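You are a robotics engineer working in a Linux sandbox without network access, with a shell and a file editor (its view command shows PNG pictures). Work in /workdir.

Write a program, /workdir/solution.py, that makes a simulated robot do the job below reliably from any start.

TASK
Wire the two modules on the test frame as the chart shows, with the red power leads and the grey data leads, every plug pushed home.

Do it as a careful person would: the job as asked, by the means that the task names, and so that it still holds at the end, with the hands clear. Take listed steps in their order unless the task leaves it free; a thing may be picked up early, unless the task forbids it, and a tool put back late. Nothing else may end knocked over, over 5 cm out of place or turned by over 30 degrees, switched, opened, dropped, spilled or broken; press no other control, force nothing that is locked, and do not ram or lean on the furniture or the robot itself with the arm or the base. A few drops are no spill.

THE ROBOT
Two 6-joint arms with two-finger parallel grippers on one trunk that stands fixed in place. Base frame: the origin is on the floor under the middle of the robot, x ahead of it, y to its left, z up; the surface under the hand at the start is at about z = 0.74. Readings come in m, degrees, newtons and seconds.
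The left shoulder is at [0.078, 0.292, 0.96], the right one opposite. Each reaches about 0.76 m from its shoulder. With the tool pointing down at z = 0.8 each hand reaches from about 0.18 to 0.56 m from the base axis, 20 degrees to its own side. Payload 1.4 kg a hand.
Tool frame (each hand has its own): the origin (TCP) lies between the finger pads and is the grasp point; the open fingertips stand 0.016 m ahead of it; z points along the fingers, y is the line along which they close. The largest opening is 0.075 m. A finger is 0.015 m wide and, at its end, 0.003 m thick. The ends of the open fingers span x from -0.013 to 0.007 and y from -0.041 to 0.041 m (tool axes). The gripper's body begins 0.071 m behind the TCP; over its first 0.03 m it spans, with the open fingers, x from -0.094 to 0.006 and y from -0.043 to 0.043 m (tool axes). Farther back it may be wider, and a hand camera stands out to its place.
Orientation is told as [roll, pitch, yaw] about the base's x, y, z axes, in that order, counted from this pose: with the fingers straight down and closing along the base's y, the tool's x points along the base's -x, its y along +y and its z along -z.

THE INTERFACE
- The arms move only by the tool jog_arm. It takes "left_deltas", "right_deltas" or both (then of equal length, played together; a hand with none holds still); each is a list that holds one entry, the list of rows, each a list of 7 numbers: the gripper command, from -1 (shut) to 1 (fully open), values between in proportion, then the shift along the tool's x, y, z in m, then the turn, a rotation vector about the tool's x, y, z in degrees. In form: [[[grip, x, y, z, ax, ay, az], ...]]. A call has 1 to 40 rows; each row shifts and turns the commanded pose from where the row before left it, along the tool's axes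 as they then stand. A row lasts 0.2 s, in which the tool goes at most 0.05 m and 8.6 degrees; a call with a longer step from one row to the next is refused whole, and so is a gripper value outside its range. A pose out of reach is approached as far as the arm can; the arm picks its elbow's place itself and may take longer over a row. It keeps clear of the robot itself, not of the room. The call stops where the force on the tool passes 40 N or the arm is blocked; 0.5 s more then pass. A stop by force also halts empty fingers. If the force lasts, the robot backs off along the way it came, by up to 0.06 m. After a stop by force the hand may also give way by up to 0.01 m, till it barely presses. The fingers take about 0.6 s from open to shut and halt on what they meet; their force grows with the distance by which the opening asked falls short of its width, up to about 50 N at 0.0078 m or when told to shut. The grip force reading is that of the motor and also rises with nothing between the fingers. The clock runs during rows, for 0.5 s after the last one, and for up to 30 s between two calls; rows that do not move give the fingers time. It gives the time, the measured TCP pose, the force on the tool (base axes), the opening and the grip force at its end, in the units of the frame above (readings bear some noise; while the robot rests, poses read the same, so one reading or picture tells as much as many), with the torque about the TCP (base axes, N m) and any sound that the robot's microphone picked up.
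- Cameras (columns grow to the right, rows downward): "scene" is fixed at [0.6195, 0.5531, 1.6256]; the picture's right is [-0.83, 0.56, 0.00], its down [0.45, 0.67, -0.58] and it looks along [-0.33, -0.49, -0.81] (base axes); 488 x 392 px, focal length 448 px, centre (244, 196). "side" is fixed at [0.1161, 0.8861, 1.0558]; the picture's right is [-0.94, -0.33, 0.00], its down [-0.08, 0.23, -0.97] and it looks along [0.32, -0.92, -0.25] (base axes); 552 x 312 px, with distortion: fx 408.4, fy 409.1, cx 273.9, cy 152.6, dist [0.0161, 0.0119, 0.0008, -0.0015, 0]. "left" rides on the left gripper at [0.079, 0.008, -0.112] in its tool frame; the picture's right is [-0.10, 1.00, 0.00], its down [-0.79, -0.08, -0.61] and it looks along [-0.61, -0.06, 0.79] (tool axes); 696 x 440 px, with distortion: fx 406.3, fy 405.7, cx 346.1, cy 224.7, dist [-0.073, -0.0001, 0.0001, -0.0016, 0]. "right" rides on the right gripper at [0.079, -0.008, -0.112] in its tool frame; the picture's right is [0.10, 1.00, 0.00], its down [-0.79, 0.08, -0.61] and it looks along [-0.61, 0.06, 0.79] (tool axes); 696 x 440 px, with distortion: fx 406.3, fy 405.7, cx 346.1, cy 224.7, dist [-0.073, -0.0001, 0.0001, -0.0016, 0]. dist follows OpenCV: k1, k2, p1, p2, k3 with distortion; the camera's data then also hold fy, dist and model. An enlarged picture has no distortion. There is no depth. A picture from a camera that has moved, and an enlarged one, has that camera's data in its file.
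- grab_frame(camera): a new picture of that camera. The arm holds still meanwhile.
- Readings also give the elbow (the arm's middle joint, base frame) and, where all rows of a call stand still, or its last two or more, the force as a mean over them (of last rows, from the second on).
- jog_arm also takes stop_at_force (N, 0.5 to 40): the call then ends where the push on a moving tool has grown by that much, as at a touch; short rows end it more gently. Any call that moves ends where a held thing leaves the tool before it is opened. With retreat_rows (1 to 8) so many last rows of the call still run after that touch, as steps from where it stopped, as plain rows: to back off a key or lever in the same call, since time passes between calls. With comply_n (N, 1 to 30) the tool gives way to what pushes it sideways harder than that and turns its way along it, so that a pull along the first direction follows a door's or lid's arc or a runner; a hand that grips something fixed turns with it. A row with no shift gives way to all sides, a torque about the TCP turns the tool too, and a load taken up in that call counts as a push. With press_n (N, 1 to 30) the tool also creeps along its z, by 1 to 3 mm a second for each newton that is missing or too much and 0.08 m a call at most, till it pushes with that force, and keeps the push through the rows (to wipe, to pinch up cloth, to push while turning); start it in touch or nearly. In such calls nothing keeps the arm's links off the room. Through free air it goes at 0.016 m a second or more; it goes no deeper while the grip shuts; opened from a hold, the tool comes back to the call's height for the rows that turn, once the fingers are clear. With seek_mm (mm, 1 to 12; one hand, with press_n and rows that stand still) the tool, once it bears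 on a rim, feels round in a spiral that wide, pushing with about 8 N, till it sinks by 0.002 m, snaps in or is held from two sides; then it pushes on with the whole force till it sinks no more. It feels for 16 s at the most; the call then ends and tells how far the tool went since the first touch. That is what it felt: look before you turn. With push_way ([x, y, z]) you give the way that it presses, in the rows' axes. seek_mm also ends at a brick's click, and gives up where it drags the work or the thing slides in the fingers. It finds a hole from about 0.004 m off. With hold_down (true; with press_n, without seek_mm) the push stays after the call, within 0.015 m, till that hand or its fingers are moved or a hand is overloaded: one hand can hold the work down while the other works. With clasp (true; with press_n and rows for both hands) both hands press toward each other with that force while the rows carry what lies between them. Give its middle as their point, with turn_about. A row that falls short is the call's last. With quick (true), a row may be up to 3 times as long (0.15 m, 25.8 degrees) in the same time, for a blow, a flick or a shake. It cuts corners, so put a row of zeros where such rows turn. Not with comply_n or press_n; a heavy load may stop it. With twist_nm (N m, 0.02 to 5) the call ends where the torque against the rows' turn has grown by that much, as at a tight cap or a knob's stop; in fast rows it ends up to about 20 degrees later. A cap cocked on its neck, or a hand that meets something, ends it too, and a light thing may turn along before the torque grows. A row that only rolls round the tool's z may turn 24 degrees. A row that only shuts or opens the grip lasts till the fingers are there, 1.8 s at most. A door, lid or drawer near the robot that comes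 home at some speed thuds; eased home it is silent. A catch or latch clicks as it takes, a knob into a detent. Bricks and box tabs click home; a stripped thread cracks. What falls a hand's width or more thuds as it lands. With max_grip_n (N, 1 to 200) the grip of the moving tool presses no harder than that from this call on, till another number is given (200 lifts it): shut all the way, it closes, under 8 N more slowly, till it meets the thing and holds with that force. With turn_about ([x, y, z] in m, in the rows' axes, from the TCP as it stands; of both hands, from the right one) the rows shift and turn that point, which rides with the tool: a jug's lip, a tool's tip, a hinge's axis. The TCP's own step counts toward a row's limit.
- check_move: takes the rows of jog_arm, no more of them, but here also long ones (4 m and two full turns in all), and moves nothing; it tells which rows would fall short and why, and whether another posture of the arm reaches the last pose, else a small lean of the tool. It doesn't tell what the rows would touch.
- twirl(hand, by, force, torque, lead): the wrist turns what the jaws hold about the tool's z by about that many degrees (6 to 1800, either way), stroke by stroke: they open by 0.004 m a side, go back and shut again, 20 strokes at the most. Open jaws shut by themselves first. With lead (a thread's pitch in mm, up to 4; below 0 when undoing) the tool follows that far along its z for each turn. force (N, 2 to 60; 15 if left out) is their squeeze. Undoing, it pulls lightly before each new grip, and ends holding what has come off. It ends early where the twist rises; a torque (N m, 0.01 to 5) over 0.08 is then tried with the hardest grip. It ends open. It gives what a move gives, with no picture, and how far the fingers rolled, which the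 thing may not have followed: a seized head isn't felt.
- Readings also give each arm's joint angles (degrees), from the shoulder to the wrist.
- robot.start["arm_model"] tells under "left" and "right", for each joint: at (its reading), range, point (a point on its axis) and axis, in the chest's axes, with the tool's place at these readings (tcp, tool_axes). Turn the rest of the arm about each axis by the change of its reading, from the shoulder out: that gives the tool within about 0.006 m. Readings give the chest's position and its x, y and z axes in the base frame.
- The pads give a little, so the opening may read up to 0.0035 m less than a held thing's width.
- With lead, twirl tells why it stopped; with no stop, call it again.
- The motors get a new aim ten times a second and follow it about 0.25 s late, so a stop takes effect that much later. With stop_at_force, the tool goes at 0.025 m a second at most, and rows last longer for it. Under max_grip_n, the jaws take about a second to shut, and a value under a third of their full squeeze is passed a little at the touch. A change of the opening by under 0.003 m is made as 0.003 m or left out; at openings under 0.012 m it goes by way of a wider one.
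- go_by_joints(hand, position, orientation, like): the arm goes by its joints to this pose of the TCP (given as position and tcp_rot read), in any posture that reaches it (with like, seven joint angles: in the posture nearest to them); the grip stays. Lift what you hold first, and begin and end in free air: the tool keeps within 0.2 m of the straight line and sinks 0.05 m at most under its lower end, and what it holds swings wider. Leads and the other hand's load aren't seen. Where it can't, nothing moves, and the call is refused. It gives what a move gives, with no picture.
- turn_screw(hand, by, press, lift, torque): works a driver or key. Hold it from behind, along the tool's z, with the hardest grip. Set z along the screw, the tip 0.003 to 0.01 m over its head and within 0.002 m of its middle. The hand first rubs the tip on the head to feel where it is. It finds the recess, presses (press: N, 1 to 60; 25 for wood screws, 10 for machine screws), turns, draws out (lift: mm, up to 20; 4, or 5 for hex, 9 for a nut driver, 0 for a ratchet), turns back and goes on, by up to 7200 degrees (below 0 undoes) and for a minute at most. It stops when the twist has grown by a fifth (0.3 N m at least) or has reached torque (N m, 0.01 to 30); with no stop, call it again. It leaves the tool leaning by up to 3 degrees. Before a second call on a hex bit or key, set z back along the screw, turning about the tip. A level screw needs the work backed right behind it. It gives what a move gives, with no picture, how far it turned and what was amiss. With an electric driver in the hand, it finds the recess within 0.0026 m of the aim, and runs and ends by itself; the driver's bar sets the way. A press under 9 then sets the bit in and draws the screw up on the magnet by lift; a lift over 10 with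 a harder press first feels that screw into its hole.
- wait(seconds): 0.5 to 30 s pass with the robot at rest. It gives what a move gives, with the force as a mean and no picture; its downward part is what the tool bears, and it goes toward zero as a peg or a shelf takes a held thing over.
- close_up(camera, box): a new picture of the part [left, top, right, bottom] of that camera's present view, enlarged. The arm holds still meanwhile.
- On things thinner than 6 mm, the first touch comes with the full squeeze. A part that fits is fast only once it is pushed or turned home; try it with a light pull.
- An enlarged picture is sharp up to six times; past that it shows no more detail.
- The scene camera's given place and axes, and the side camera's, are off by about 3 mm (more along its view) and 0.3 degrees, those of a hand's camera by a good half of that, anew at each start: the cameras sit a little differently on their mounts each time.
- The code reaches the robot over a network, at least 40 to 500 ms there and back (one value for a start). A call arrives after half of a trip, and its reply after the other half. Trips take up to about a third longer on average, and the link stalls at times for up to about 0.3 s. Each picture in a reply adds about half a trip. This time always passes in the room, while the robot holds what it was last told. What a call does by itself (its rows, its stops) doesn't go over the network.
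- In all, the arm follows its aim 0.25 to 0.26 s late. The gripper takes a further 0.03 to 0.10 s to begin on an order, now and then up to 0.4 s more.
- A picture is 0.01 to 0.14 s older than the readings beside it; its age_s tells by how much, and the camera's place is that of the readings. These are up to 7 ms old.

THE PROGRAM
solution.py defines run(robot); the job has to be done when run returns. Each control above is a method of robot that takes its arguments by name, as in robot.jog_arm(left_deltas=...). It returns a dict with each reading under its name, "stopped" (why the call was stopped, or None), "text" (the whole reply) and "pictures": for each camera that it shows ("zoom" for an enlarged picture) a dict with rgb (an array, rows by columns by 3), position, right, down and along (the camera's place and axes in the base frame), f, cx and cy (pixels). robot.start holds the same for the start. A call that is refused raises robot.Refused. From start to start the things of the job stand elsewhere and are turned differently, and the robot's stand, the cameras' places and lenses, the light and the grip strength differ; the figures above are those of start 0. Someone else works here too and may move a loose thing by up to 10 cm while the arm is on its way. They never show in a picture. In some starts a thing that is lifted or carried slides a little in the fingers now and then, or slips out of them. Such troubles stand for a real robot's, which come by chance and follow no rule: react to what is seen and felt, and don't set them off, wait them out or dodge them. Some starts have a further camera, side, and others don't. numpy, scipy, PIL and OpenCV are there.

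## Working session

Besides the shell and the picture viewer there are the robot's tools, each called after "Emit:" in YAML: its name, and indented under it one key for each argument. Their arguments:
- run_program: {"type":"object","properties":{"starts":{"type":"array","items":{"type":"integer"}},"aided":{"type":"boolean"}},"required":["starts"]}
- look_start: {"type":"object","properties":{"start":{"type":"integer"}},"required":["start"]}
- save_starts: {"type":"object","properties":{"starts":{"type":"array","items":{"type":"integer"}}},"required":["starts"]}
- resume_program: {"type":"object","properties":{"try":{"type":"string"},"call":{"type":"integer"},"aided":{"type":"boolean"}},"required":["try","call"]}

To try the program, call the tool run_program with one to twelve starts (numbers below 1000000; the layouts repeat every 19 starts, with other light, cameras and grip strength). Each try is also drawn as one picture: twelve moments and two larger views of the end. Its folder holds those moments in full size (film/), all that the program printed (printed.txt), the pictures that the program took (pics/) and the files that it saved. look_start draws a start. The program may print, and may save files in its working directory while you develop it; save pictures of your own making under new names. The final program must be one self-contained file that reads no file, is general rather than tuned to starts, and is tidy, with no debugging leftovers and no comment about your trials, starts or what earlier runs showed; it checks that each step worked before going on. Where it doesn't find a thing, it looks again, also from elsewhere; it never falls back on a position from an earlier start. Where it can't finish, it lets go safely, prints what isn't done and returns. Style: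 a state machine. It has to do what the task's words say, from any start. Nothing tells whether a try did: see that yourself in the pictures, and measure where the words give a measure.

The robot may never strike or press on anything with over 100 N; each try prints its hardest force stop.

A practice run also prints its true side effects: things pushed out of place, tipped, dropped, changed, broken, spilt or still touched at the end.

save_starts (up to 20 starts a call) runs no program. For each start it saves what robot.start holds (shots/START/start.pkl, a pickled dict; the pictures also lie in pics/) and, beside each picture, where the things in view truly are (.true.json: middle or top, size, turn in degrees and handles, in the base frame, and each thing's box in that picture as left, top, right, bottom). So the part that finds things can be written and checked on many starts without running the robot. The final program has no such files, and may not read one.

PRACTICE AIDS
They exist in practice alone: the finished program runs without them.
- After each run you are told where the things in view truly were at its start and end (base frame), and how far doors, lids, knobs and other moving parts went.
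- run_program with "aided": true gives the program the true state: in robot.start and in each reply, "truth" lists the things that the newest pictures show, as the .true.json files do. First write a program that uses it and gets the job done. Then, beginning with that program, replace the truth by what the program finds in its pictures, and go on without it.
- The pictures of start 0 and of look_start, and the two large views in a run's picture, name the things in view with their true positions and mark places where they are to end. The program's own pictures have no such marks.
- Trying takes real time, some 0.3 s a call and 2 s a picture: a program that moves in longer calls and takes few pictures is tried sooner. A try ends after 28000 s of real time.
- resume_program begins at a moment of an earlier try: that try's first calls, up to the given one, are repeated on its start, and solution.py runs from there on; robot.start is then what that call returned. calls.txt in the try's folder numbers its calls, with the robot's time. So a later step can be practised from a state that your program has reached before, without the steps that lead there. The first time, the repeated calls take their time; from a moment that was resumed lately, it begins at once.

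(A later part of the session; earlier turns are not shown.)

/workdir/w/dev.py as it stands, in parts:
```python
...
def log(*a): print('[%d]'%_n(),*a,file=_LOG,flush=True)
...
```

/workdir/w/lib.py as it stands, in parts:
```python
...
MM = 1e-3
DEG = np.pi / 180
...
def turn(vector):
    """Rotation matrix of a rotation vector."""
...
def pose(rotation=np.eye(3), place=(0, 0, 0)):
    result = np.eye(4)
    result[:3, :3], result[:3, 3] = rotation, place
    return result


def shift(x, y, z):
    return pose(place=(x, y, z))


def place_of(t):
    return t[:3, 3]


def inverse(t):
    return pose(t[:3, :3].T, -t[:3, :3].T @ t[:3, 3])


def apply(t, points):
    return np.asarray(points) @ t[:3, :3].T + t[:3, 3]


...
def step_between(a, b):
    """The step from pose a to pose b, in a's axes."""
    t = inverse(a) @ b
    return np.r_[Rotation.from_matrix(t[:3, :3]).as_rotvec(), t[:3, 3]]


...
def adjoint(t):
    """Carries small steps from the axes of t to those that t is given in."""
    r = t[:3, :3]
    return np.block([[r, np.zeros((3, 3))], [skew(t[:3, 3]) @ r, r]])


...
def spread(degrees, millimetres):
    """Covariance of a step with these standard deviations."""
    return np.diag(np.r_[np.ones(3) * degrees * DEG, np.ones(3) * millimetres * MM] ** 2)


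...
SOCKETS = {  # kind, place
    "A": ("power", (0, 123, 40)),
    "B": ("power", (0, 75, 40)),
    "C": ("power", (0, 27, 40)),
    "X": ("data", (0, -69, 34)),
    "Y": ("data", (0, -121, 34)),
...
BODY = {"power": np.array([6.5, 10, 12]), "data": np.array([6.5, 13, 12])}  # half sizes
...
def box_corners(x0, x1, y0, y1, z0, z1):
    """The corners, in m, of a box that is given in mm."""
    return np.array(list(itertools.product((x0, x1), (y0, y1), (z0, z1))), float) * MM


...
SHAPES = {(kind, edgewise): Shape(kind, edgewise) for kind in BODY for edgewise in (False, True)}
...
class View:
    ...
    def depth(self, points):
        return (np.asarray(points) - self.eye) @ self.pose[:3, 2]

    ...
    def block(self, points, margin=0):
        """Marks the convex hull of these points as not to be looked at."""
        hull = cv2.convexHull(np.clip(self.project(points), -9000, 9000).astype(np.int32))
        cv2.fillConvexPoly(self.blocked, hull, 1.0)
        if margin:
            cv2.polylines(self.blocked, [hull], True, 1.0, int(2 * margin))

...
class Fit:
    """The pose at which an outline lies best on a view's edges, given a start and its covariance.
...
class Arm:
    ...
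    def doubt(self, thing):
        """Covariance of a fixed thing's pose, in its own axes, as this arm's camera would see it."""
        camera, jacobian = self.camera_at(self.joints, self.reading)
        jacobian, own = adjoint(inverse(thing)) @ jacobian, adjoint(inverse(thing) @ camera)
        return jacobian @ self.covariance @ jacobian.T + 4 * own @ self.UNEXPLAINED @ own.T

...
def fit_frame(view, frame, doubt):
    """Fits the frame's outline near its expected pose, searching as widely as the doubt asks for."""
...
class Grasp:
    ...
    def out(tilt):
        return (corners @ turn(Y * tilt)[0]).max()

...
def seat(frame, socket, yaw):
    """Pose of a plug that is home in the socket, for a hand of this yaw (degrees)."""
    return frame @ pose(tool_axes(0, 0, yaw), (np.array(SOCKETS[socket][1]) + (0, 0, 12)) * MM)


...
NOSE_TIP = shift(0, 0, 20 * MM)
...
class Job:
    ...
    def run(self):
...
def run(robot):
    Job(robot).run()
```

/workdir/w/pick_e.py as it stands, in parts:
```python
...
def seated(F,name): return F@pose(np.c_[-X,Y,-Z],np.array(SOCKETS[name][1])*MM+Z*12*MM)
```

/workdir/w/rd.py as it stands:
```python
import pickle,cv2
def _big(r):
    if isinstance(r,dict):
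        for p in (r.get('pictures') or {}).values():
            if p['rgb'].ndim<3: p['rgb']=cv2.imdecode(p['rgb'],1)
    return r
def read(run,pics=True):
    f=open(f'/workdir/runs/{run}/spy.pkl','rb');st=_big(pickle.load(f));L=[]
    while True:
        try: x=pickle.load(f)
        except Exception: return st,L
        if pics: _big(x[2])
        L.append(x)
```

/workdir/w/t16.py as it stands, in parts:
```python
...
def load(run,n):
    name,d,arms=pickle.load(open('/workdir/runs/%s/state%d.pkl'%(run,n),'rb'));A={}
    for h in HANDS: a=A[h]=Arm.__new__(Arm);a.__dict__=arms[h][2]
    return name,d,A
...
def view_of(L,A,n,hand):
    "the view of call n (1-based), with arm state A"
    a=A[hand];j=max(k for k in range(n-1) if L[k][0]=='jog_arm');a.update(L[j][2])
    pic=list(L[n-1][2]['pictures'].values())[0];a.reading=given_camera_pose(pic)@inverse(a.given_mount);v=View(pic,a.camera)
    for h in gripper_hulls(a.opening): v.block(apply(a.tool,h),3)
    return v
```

View /workdir/w/a.png

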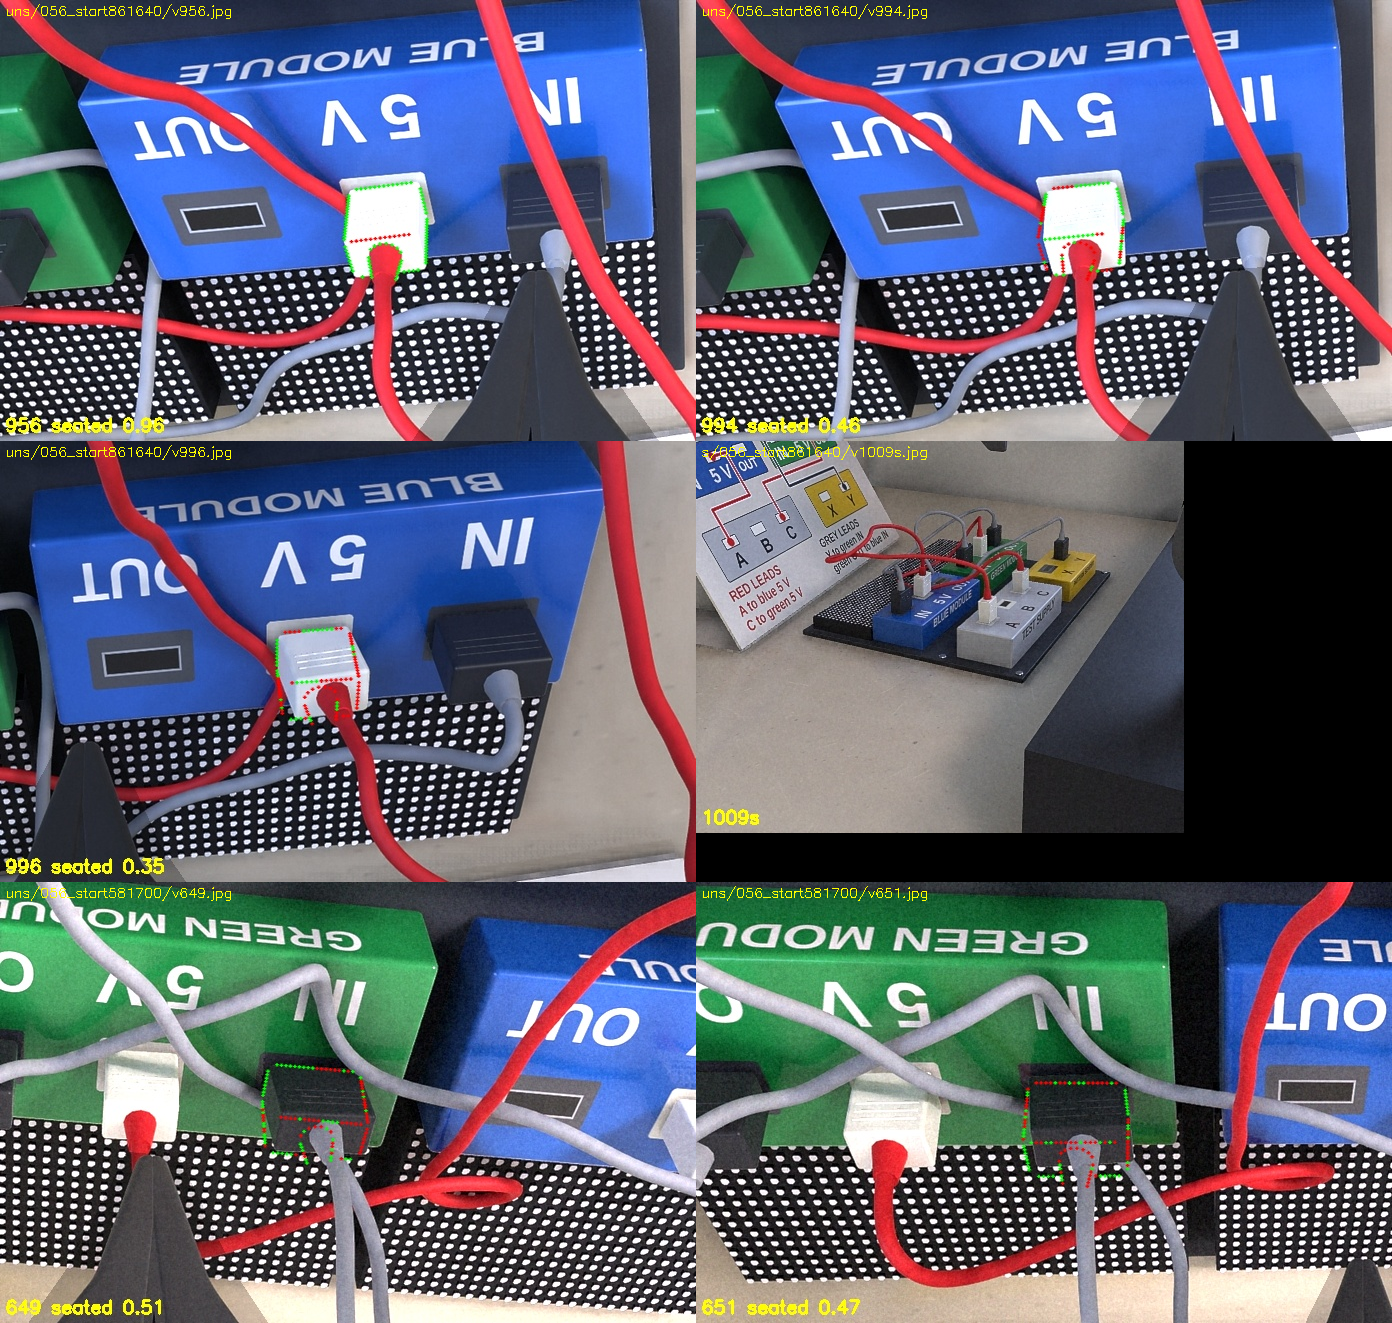

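```bash
cd /workdir; cat w/t16.py; cat > w/t81.py <<'EOF'
import re,glob,sys,subprocess
sock=sys.argv[1];step=sys.argv[2];fs=[]
for d in sorted(sum([glob.glob('runs/%s_*'%r) for r in sys.argv[3].split(',')],[])):
    L=open(d+'/log.txt').read()
    m=[x for x in re.finditer(r'\[(\d+)\] %s \w+ %s\n'%(step,sock),L)]
    if step=='seated': m=list(re.finditer(r'\[(\d+)\]   seated %s '%sock,L))
    if m: fs.append('%s/v%03d.jpg'%(d,int(m[-1].group(1))))
subprocess.run(['w/m','5','0.55',*fs])
EOF
python3 w/t81.py "green IN" insert 054,056
```

```text
import sys,pickle;sys.path.insert(0,'/workdir/w')
from lib import *
from rd import read
np.set_printoptions(precision=1,suppress=True,linewidth=200)
def load(run,n):
    name,d,arms=pickle.load(open('/workdir/runs/%s/state%d.pkl'%(run,n),'rb'));A={}
    for h in HANDS: a=A[h]=Arm.__new__(Arm);a.__dict__=arms[h][2]
    return name,d,A
def rpy(t): return Rotation.from_matrix(t[:3,:3]@np.diag([-1,1,-1.])).as_euler('xyz',degrees=True)
if __name__=='__main__':
    st,L=read('043_start13',False)
    _,d,A=load('043_start13',45);a=A['right']
    print(a.limits.T/DEG, a.errors[:12]/DEG, sv if 0 else '')
    for i in (41,43,45,48,49):
        j=max(k for k in range(i) if L[k][0]=='jog_arm');a.update(L[j][2]);P=a.reading
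        print(i+1,'from',P[:3,3]*1e3,rpy(P))
        for row in L[i][1]['right_deltas'][0]:
            P=P@from_step(np.r_[np.array(row[4:])*DEG,row[1:4]]);q,m=a.solve(P,a.joints);print('   ',P[:3,3]*1e3,rpy(P),q/DEG,m/DEG)
            if i>44: pass
        if i==45: break
def view_of(L,A,n,hand):
    "the view of call n (1-based), with arm state A"
    a=A[hand];j=max(k for k in range(n-1) if L[k][0]=='jog_arm');a.update(L[j][2])
    pic=list(L[n-1][2]['pictures'].values())[0];a.reading=given_camera_pose(pic)@inverse(a.given_mount);v=View(pic,a.camera)
    for h in gripper_hulls(a.opening): v.block(apply(a.tool,h),3)
    return v
```

View /workdir/w/a.png

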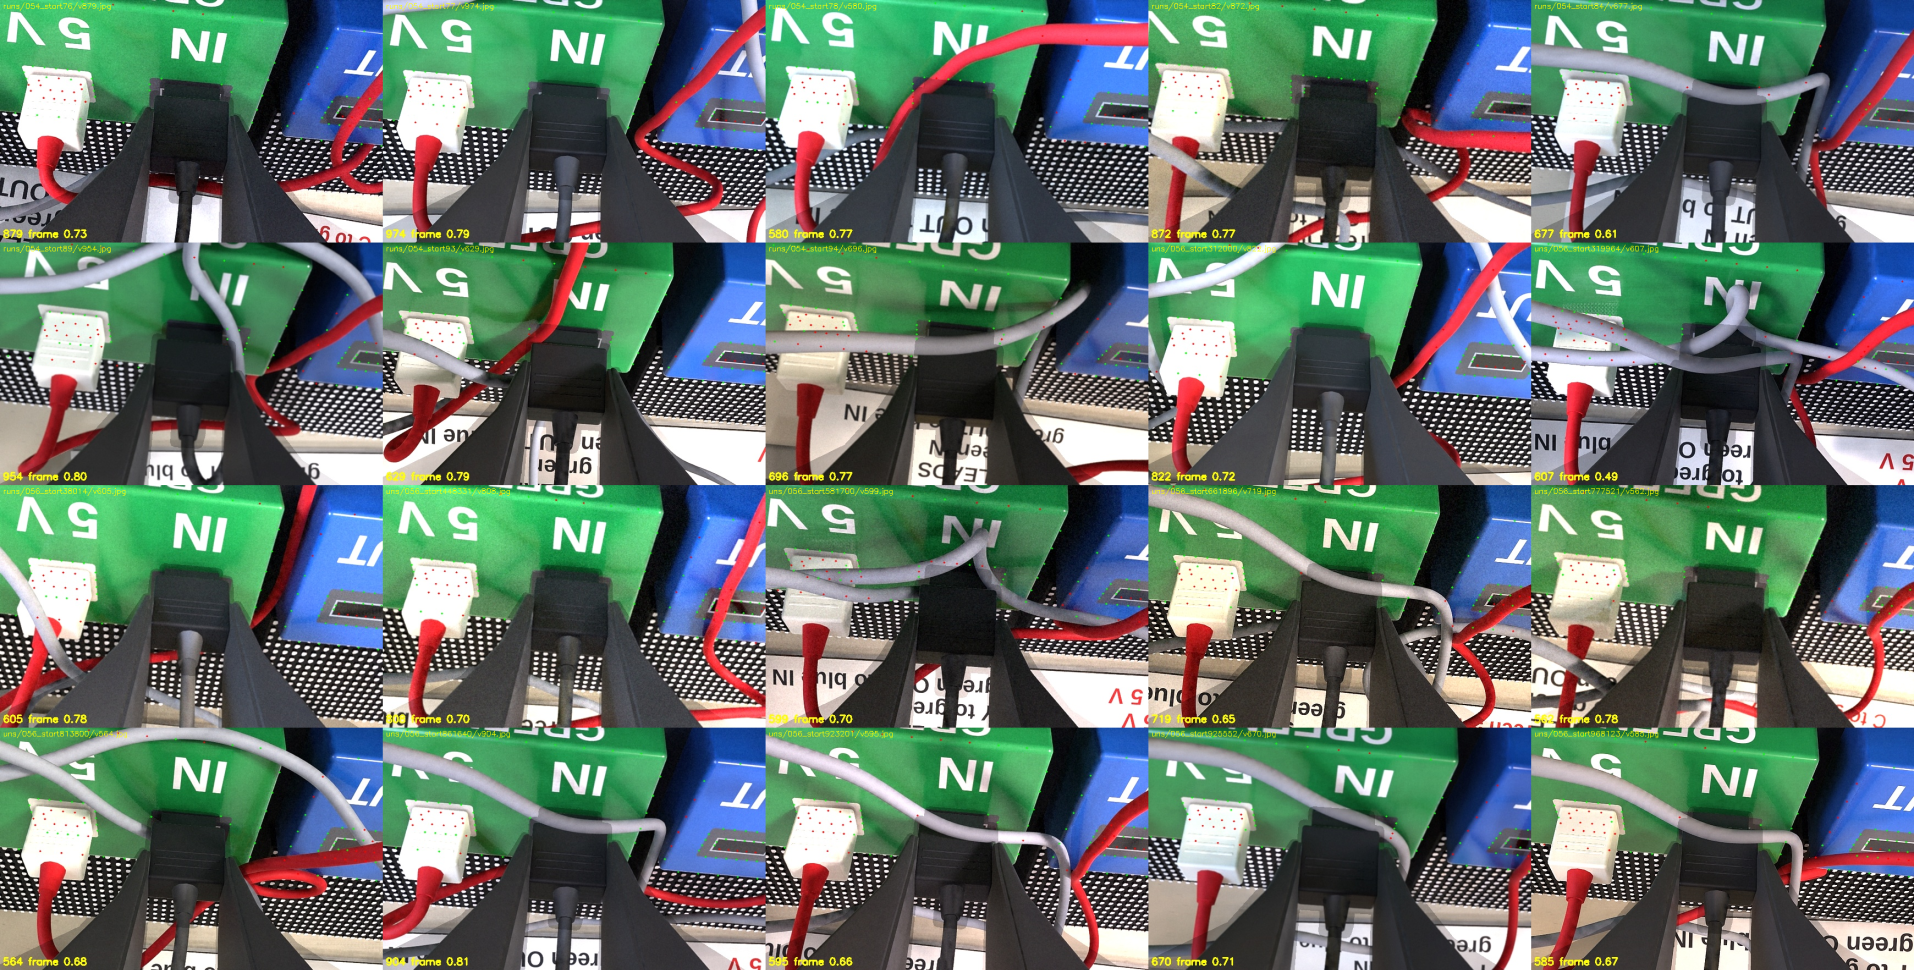

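```bash
cd /workdir; cat w/rd.py; nproc; cat > w/t82.py <<'EOF'
from t16 import *
import re,glob,os
from multiprocessing import Pool
cv2.setNumThreads(1)
def cases(run):
    L=open('/workdir/runs/%s/log.txt'%run).read();out=[];state=None
    st,C=read(run,True)
    for m in re.finditer(r'\[(\d+)\] (verify|  seated (?!fit)(.*) (\S+)\n)',L):
        n=int(m.group(1))
        if m.group(2)=='verify':
            state=n;continue
        _,d,A=load(run,state);sock=m.group(3);hand=C[n-1][1]['camera']
        v=view_of(C,A,n,hand);F=d['frame'];blocked=v.blocked.copy()
        for other in d['plugged']: v.block(apply(seat(F,other,0),box_corners(-8,8,-14,14,-24,12)),4)
        f=fit_frame(v,F,A[hand].doubt(F));v.blocked=blocked
        v.rgb=v.rgb.astype(np.uint8);v.blocked=v.blocked.astype(np.uint8)
        out.append((run,n,sock,m.group(4),v,f and f.pose,f and f.support,f and f.amount))
    return out
if __name__=='__main__':
    runs=[os.path.basename(d) for r in('054','056') for d in sorted(glob.glob('/workdir/runs/%s_*'%r))]
    with Pool(4) as p: R=sum(p.map(cases,runs),[])
    pickle.dump(R,open('/workdir/w/seated.pkl','wb'));print(len(R))
    for r in R:
        if r[3]=='None': print(r[:4],r[6:])
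EOF
cd w; python3 t82.py
```

```text
import pickle,cv2
def _big(r):
    if isinstance(r,dict):
        for p in (r.get('pictures') or {}).values():
            if p['rgb'].ndim<3: p['rgb']=cv2.imdecode(p['rgb'],1)
    return r
def read(run,pics=True):
    f=open(f'/workdir/runs/{run}/spy.pkl','rb');st=_big(pickle.load(f));L=[]
    while True:
        try: x=pickle.load(f)
        except Exception: return st,L
        if pics: _big(x[2])
        L.append(x)
2
233
('054_start76', 898, 'green OUT', 'None') (np.float64(0.9502762430939226), np.float64(8.599999999999998))
('054_start76', 900, 'green OUT', 'None') (None, None)
('054_start78', 599, 'green OUT', 'None') (np.float64(0.49180327868852464), np.float64(6.0))
('054_start78', 601, 'green OUT', 'None') (None, None)
('054_start82', 887, 'green OUT', 'None') (np.float64(0.5187319884726227), np.float64(9.0))
('054_start82', 889, 'green OUT', 'None') (None, None)
('054_start89', 975, 'Y', 'None') (np.float64(0.7843915343915342), np.float64(29.64999999999999))
('054_start89', 977, 'Y', 'None') (np.float64(0.8102409638554217), np.float64(26.89999999999999))
('054_start94', 720, 'blue IN', 'None') (np.float64(0.8862815884476536), np.float64(24.54999999999999))
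('056_start319964', 624, 'green OUT', 'None') (np.float64(0.18640576725025743), np.float64(9.049999999999999))
('056_start319964', 626, 'green OUT', 'None') (None, None)
('056_start581700', 629, 'green OUT', 'None') (np.float64(0.6434426229508196), np.float64(7.849999999999999))
('056_start581700', 631, 'green OUT', 'None') (None, None)
('056_start581700', 649, 'green IN', 'None') (np.float64(0.7377049180327868), np.float64(22.499999999999993))
('056_start581700', 651, 'green IN', 'None') (np.float64(0.737007874015748), np.float64(23.4))
('056_start661896', 736, 'green 5 V', 'None') (np.float64(0.633893919793014), np.float64(24.499999999999993))
('056_start777521', 585, 'green OUT', 'None') (np.float64(0.8514851485148514), np.float64(4.3))
('056_start777521', 587, 'green OUT', 'None') (None, None)
('056_start777521', 599, 'green OUT', 'None') (np.float64(0.7377049180327868), np.float64(8.999999999999998))
('056_start777521', 601, 'green OUT', 'None') (None, None)
('056_start813800', 593, 'green IN', 'None') (np.float64(0.7455696202531643), np.float64(29.44999999999999))
('056_start813800', 595, 'green IN', 'None') (np.float64(0.7404326123128119), np.float64(22.249999999999996))
('056_start813800', 625, 'green IN', 'None') (np.float64(0.8234582829504232), np.float64(34.05))
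('056_start813800', 627, 'green IN', 'None') (np.float64(0.8511326860841424), np.float64(26.299999999999997))
('056_start861640', 976, 'blue 5 V', 'None') (np.float64(0.9023437499999997), np.float64(34.65))
('056_start861640', 978, 'blue 5 V', 'None') (np.float64(0.8868852459016393), np.float64(27.049999999999994))
('056_start861640', 994, 'blue 5 V', 'None') (np.float64(0.8922155688622755), np.float64(29.799999999999994))
('056_start861640', 996, 'blue 5 V', 'None') (np.float64(0.8857615894039735), np.float64(26.749999999999996))
```

```bash
cd /workdir/w; cat > t83.py <<'EOF'
from t16 import *
import time
R=pickle.load(open('seated.pkl','rb'))
def loose(view,kind,home):
    def outline(eye):
        points = SHAPES[kind, False].outline(eye)
        return points[points[:, 2] < 12.5 * MM]
    tip=home@NOSE_TIP
    tries=[shift(0,0,h*MM)@tip@pose(turn(np.array(t)*DEG))@inverse(NOSE_TIP) for h,t in((0,(0,0,0)),(2,(0,0,0)),(5,(0,0,0)),(2,(6,0,0)),(2,(-6,0,0)),(2,(0,6,0)),(2,(0,-6,0)))]
    a=adjoint(NOSE_TIP);cov=a@spread((4,4,1),(.2,.2,3))@a.T
    reaches = np.maximum(np.array([1.5, 1.0, 0.7, 0.5]) * view.focal[0] * MM / view.depth(place_of(home)), 2.5)
    return max((Fit(view, outline, s, cov, reaches) for s in tries), key=merit)
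out=[]
for run,n,sock,old,v,F,sup,amt in R:
    if F is None: continue
    v.rgb=np.float32(v.rgb);v.blocked=np.float32(v.blocked);home=seat(F,sock,0);f=loose(v,SOCKETS[sock][0],home)
    s=step_between(home,f.pose)*np.r_[[1/DEG]*3,[1e3]*3];out.append((run,n,sock,old[:7],s,f.support,amt))
    v.rgb=None
a=np.array([o[4] for o in out if o[3]!='None']);print(np.percentile(a,[0,2,16,50,84,98,100],axis=0))
for o in out:
    if o[3]=='None' or abs(o[4][0])>1.5 or abs(o[4][1])>3 or o[4][5]<-1.5 or o[5]<.7: print(*o[:5],'%.2f %d'%o[5:])
EOF
python3 t83.py
```

```text
[[-2.3 -3.2 -1.2 -1.3 -0.8 -1.4]
 [-1.3 -0.4 -1.  -1.2 -0.4 -0.7]
 [-0.4  0.4 -0.6 -0.8 -0.2 -0.2]
 [ 0.   1.2 -0.2 -0.4  0.1 -0. ]
 [ 0.8  2.4  0.4 -0.2  0.4  0.2]
 [ 2.2  3.9  0.8  0.1  0.7  1.1]
 [ 6.4  4.3  0.9  1.   2.2  2.2]]
054_start76 898 green OUT None [ 3.   2.   0.2 -0.6  1.   1. ] 0.75 8
054_start78 599 green OUT None [ 1.2  2.7 -0.2 -0.9  0.1  1.9] 0.40 6
054_start78 613 green OUT 0.00012 [ 6.4  1.7  0.1 -0.5  2.2 -1.2] 0.27 10
054_start78 617 Y 0.00082 [ 0.9  3.1 -0.5 -1.   0.4  0.2] 0.87 33
054_start78 622 blue IN -6.6827 [ 0.   0.7  0.5 -0.2 -0.1  0.3] 0.66 31
054_start82 887 green OUT None [ 0.6  2.  -0.1 -0.6  0.2  1.2] 0.41 9
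054_start82 905 Y 0.00062 [ 0.5  3.2 -0.5 -0.9  0.3  0.5] 0.90 34
054_start82 910 blue IN 0.00086 [-2.3  1.2  0.8 -0.4 -0.7 -0. ] 0.85 30
054_start84 716 blue IN 0.00075 [-1.3  4.3  0.2 -1.3 -0.5  2.2] 0.66 38
054_start89 971 green OUT 0.00057 [ 6.3  1.3 -0.1 -0.4  2.2 -1.4] 0.27 7
054_start89 975 Y None [-3.8 -0.   0.2  0.  -1.2 -1.1] 0.74 29
054_start89 977 Y None [-5.1  0.5 -0.  -0.2 -1.5 -0.8] 0.84 26
054_start89 989 green OUT 0.00031 [ 1.8  1.5  0.8 -0.5  0.5  0.1] 0.77 4
054_start89 1004 A 0.00134 [ 0.5  3.4  0.1 -1.1  0.2 -0.2] 0.96 36
054_start89 1006 A 0.00168 [ 0.8  3.4  0.4 -1.   0.3 -0.2] 0.96 26
054_start89 1027 green OUT 0.00077 [ 2.   1.4  0.1 -0.5  0.6 -0.2] 0.75 11
054_start94 715 Y 0.00095 [ 1.6  2.3 -0.5 -0.7  0.6  0.2] 0.93 34
054_start94 720 blue IN None [-2.1  0.9  0.3 -0.3 -0.8 -0.9] 0.81 24
054_start94 722 blue IN 0.00069 [-2.   1.3 -0.3 -0.5 -0.8 -0.4] 0.81 10
056_start312000 846 blue IN 0.00046 [-0.4  1.1  0.8 -0.4 -0.1 -0.2] 0.69 27
056_start319964 624 green OUT None [ 1.   2.1  0.  -0.6  0.3 -4.1] 0.27 9
056_start319964 638 green OUT 0.00127 [ 2.   4.   0.5 -1.2  0.7  1.9] 0.75 3
056_start319964 669 A 0.00108 [-0.4  3.2 -0.6 -0.9 -0.2  0. ] 0.98 34
056_start38014 626 Y 0.00086 [ 2.2  1.7 -0.7 -0.5  0.7 -0.1] 0.95 30
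056_start448331 840 blue IN 0.00040 [-0.9  0.8  0.5 -0.3 -0.4 -0. ] 0.66 27
056_start448331 842 C 0.00141 [-0.3  3.4 -0.5 -1.   0.1 -0.1] 0.97 50
056_start448331 844 C 0.00155 [ 0.   3.4  0.2 -1.   0.2 -0.2] 0.97 49
056_start448331 858 C 0.00102 [-0.1  3.1 -0.  -0.9  0.2  0. ] 0.97 53
056_start581700 629 green OUT None [-1.   0.1 -0.   0.  -0.2 -0.2] 0.55 7
056_start581700 649 green IN None [ 5.9  0.5  0.2 -0.2  1.7 -0.5] 0.77 22
056_start581700 651 green IN None [ 4.3  1.6 -0.2 -0.5  1.3 -0.3] 0.75 23
056_start581700 663 green OUT 0.00092 [ 2.3  0.6  0.5 -0.2  0.7 -0.4] 0.82 3
056_start581700 669 green IN -0.0004 [-0.4 -3.2 -0.4  1.  -0.  -0.7] 0.94 26
056_start661896 736 green 5 V None [-0.5 -1.3 -0.6  0.5 -0.3 -0.5] 0.52 24
056_start661896 749 blue 5 V 0.00119 [-1.6  1.8 -0.4 -0.7 -0.4 -0.2] 0.94 36
056_start661896 751 A 0.00121 [-0.   3.1  0.3 -1.1 -0.   0.1] 0.96 34
056_start777521 585 green OUT None [ 0.6  0.5 -1.  -0.2  0.2 -0. ] 0.89 4
056_start777521 599 green OUT None [ 1.1  1.3 -0.3 -0.5  0.3 -5. ] 0.53 8
056_start813800 593 green IN None [ 5.8 -0.6  0.2  0.1  1.8 -1.5] 0.90 29
056_start813800 595 green IN None [ 4.7 -0.2  0.5  0.1  1.6 -1.2] 0.89 22
056_start813800 610 C 0.00125 [-0.3  4.2  0.  -1.3 -0.1  0.1] 1.00 49
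056_start813800 621 Y 0.00131 [ 0.4  3.  -0.7 -0.9  0.3 -0.1] 1.00 34
056_start813800 623 Y 0.00100 [-0.2  3.1 -0.3 -1.   0.2  0.3] 0.97 26
056_start813800 625 green IN None [ 5.5 -2.   0.1  0.6  1.6 -1.5] 0.90 34
056_start813800 627 green IN None [ 4.8 -1.3 -0.   0.4  1.6 -1.3] 0.77 26
056_start861640 933 green IN -0.0004 [ 1.2  4.   0.4 -1.2  0.5  2.1] 0.85 31
056_start861640 956 blue 5 V 0.00029 [ 2.9 -0.  -0.2  0.   0.9 -0.7] 0.96 31
056_start861640 958 A 0.00177 [-0.5  3.8 -0.4 -1.2 -0.2 -0.3] 0.98 37
056_start861640 960 A 0.00140 [ 0.1  3.1 -0.2 -1.   0.  -0.4] 0.97 26
056_start861640 972 blue IN 0.00060 [-1.   3.9  0.3 -1.2 -0.4  1.9] 0.69 41
056_start861640 974 C 0.00098 [-0.4  3.6 -0.1 -1.1 -0.1  0.2] 0.98 50
056_start861640 976 blue 5 V None [ 3.2 -0.1 -0.1  0.1  1.  -0.7] 0.96 34
056_start861640 978 blue 5 V None [ 3.5 -0.   0.2 -0.   1.1 -0.2] 0.96 27
056_start861640 994 blue 5 V None [ 5.  -3.3 -0.2  1.3  1.6 -2.7] 0.97 29
056_start861640 996 blue 5 V None [ 5.3 -3.1  0.3  1.   1.6 -2.1] 0.96 26
056_start925552 685 green OUT 0.00028 [ 1.6  1.8 -0.9 -0.5  0.6  0.5] 0.87 10
```

```bash
cd /workdir/w; cat > t84.py <<'EOF'
exec(open('t83.py').read().split('out=[]')[0])
out=[]
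for run,n,sock,old,v,F,sup,amt in R:
    if F is None: continue
    v.rgb=np.float32(v.rgb);v.blocked=np.float32(v.blocked);home=seat(F,sock,0);k=SOCKETS[sock][0];f=loose(v,k,home)
    x,y,z=BODY[k];g=(z*MM-apply(inverse(home)@f.pose,box_corners(-x,x,-y,y,z,z))[:,2]).max()*1e3
    s=step_between(home,f.pose)*np.r_[[1/DEG]*3,[1e3]*3];out.append((g,run,n,sock,old[:7],s,f.support,amt))
    v.rgb=None
out.sort(key=lambda o:-o[0])
print(np.percentile([o[0] for o in out if o[6]>.7],[5,25,50,75,90]))
for o in out[:36]: print('%.2f'%o[0],*o[1:6],'%.2f %d'%o[6:])
EOF
python3 t84.py; cd ..; w/m 3 0.9 runs/054_start89/v975.jpg runs/054_start94/v720.jpg runs/054_start82/v910.jpg runs/054_start82/v887.jpg runs/054_start82/v889.jpg runs/056_start581700/v669.jpg runs/056_start661896/v749.jpg runs/056_start38014/v626.jpg runs/056_start813800/v610.jpg
```

```text
[-0.2  0.1  0.3  0.5  0.9]
5.37 056_start777521 599 green OUT None [ 1.1  1.3 -0.3 -0.5  0.3 -5. ] 0.53 8
4.61 056_start319964 624 green OUT None [ 1.   2.1  0.  -0.6  0.3 -4.1] 0.27 9
4.03 056_start861640 994 blue 5 V None [ 5.  -3.3 -0.2  1.3  1.6 -2.7] 0.97 29
3.46 056_start861640 996 blue 5 V None [ 5.3 -3.1  0.3  1.   1.6 -2.1] 0.96 26
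3.08 054_start89 971 green OUT 0.00057 [ 6.3  1.3 -0.1 -0.4  2.2 -1.4] 0.27 7
3.04 056_start813800 625 green IN None [ 5.5 -2.   0.1  0.6  1.6 -1.5] 0.90 34
2.99 056_start813800 593 green IN None [ 5.8 -0.6  0.2  0.1  1.8 -1.5] 0.90 29
2.91 054_start78 613 green OUT 0.00012 [ 6.4  1.7  0.1 -0.5  2.2 -1.2] 0.27 10
2.58 056_start813800 627 green IN None [ 4.8 -1.3 -0.   0.4  1.6 -1.3] 0.77 26
2.32 056_start813800 595 green IN None [ 4.7 -0.2  0.5  0.1  1.6 -1.2] 0.89 22
2.05 054_start89 977 Y None [-5.1  0.5 -0.  -0.2 -1.5 -0.8] 0.84 26
1.99 054_start89 975 Y None [-3.8 -0.   0.2  0.  -1.2 -1.1] 0.74 29
1.91 056_start581700 649 green IN None [ 5.9  0.5  0.2 -0.2  1.7 -0.5] 0.77 22
1.46 056_start581700 651 green IN None [ 4.3  1.6 -0.2 -0.5  1.3 -0.3] 0.75 23
1.46 054_start94 720 blue IN None [-2.1  0.9  0.3 -0.3 -0.8 -0.9] 0.81 24
1.34 056_start581700 643 green OUT 0.00095 [ 1.4 -0.8 -0.   0.2  0.5 -0.9] 0.78 4
1.30 056_start861640 976 blue 5 V None [ 3.2 -0.1 -0.1  0.1  1.  -0.7] 0.96 34
1.18 056_start861640 956 blue 5 V 0.00029 [ 2.9 -0.  -0.2  0.   0.9 -0.7] 0.96 31
1.16 056_start581700 669 green IN -0.0004 [-0.4 -3.2 -0.4  1.  -0.  -0.7] 0.94 26
1.08 054_start76 914 green 5 V 0.00126 [-1.2  2.5  0.5 -0.8 -0.3 -0.6] 0.95 23
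1.01 056_start581700 663 green OUT 0.00092 [ 2.3  0.6  0.5 -0.2  0.7 -0.4] 0.82 3
1.00 054_start94 722 blue IN 0.00069 [-2.   1.3 -0.3 -0.5 -0.8 -0.4] 0.81 10
0.93 054_start84 707 green 5 V 0.00142 [ 0.9  1.6 -0.3 -0.5  0.5 -0.6] 0.93 18
0.93 056_start319964 649 C 0.00149 [-0.7  2.1 -0.1 -0.7 -0.3 -0.6] 0.96 50
0.92 054_start76 912 green OUT 0.00059 [ 0.3  0.6 -0.4 -0.2  0.2 -0.8] 0.80 3
0.86 056_start861640 958 A 0.00177 [-0.5  3.8 -0.4 -1.2 -0.2 -0.3] 0.98 37
0.86 056_start861640 978 blue 5 V None [ 3.5 -0.   0.2 -0.   1.1 -0.2] 0.96 27
0.84 056_start861640 940 C 0.00143 [ 1.1  2.9  0.6 -1.   0.4 -0.3] 0.96 53
0.82 054_start89 1027 green OUT 0.00077 [ 2.   1.4  0.1 -0.5  0.6 -0.2] 0.75 11
0.80 056_start448331 835 Y 0.00126 [ 1.1  2.5 -0.6 -0.8  0.5 -0.3] 0.96 28
0.79 056_start861640 960 A 0.00140 [ 0.1  3.1 -0.2 -1.   0.  -0.4] 0.97 26
0.78 056_start38014 626 Y 0.00086 [ 2.2  1.7 -0.7 -0.5  0.7 -0.1] 0.95 30
0.77 054_start89 1006 A 0.00168 [ 0.8  3.4  0.4 -1.   0.3 -0.2] 0.96 26
0.76 056_start923201 625 blue IN 0.00131 [-0.6  2.   0.3 -0.6 -0.3 -0.4] 0.90 25
0.75 056_start448331 869 Y 0.00111 [ 0.7  1.5 -0.6 -0.5  0.4 -0.4] 0.94 28
0.74 056_start661896 745 blue IN 0.00093 [-0.2  0.2  0.8 -0.1 -0.2 -0.7] 0.82 25
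```

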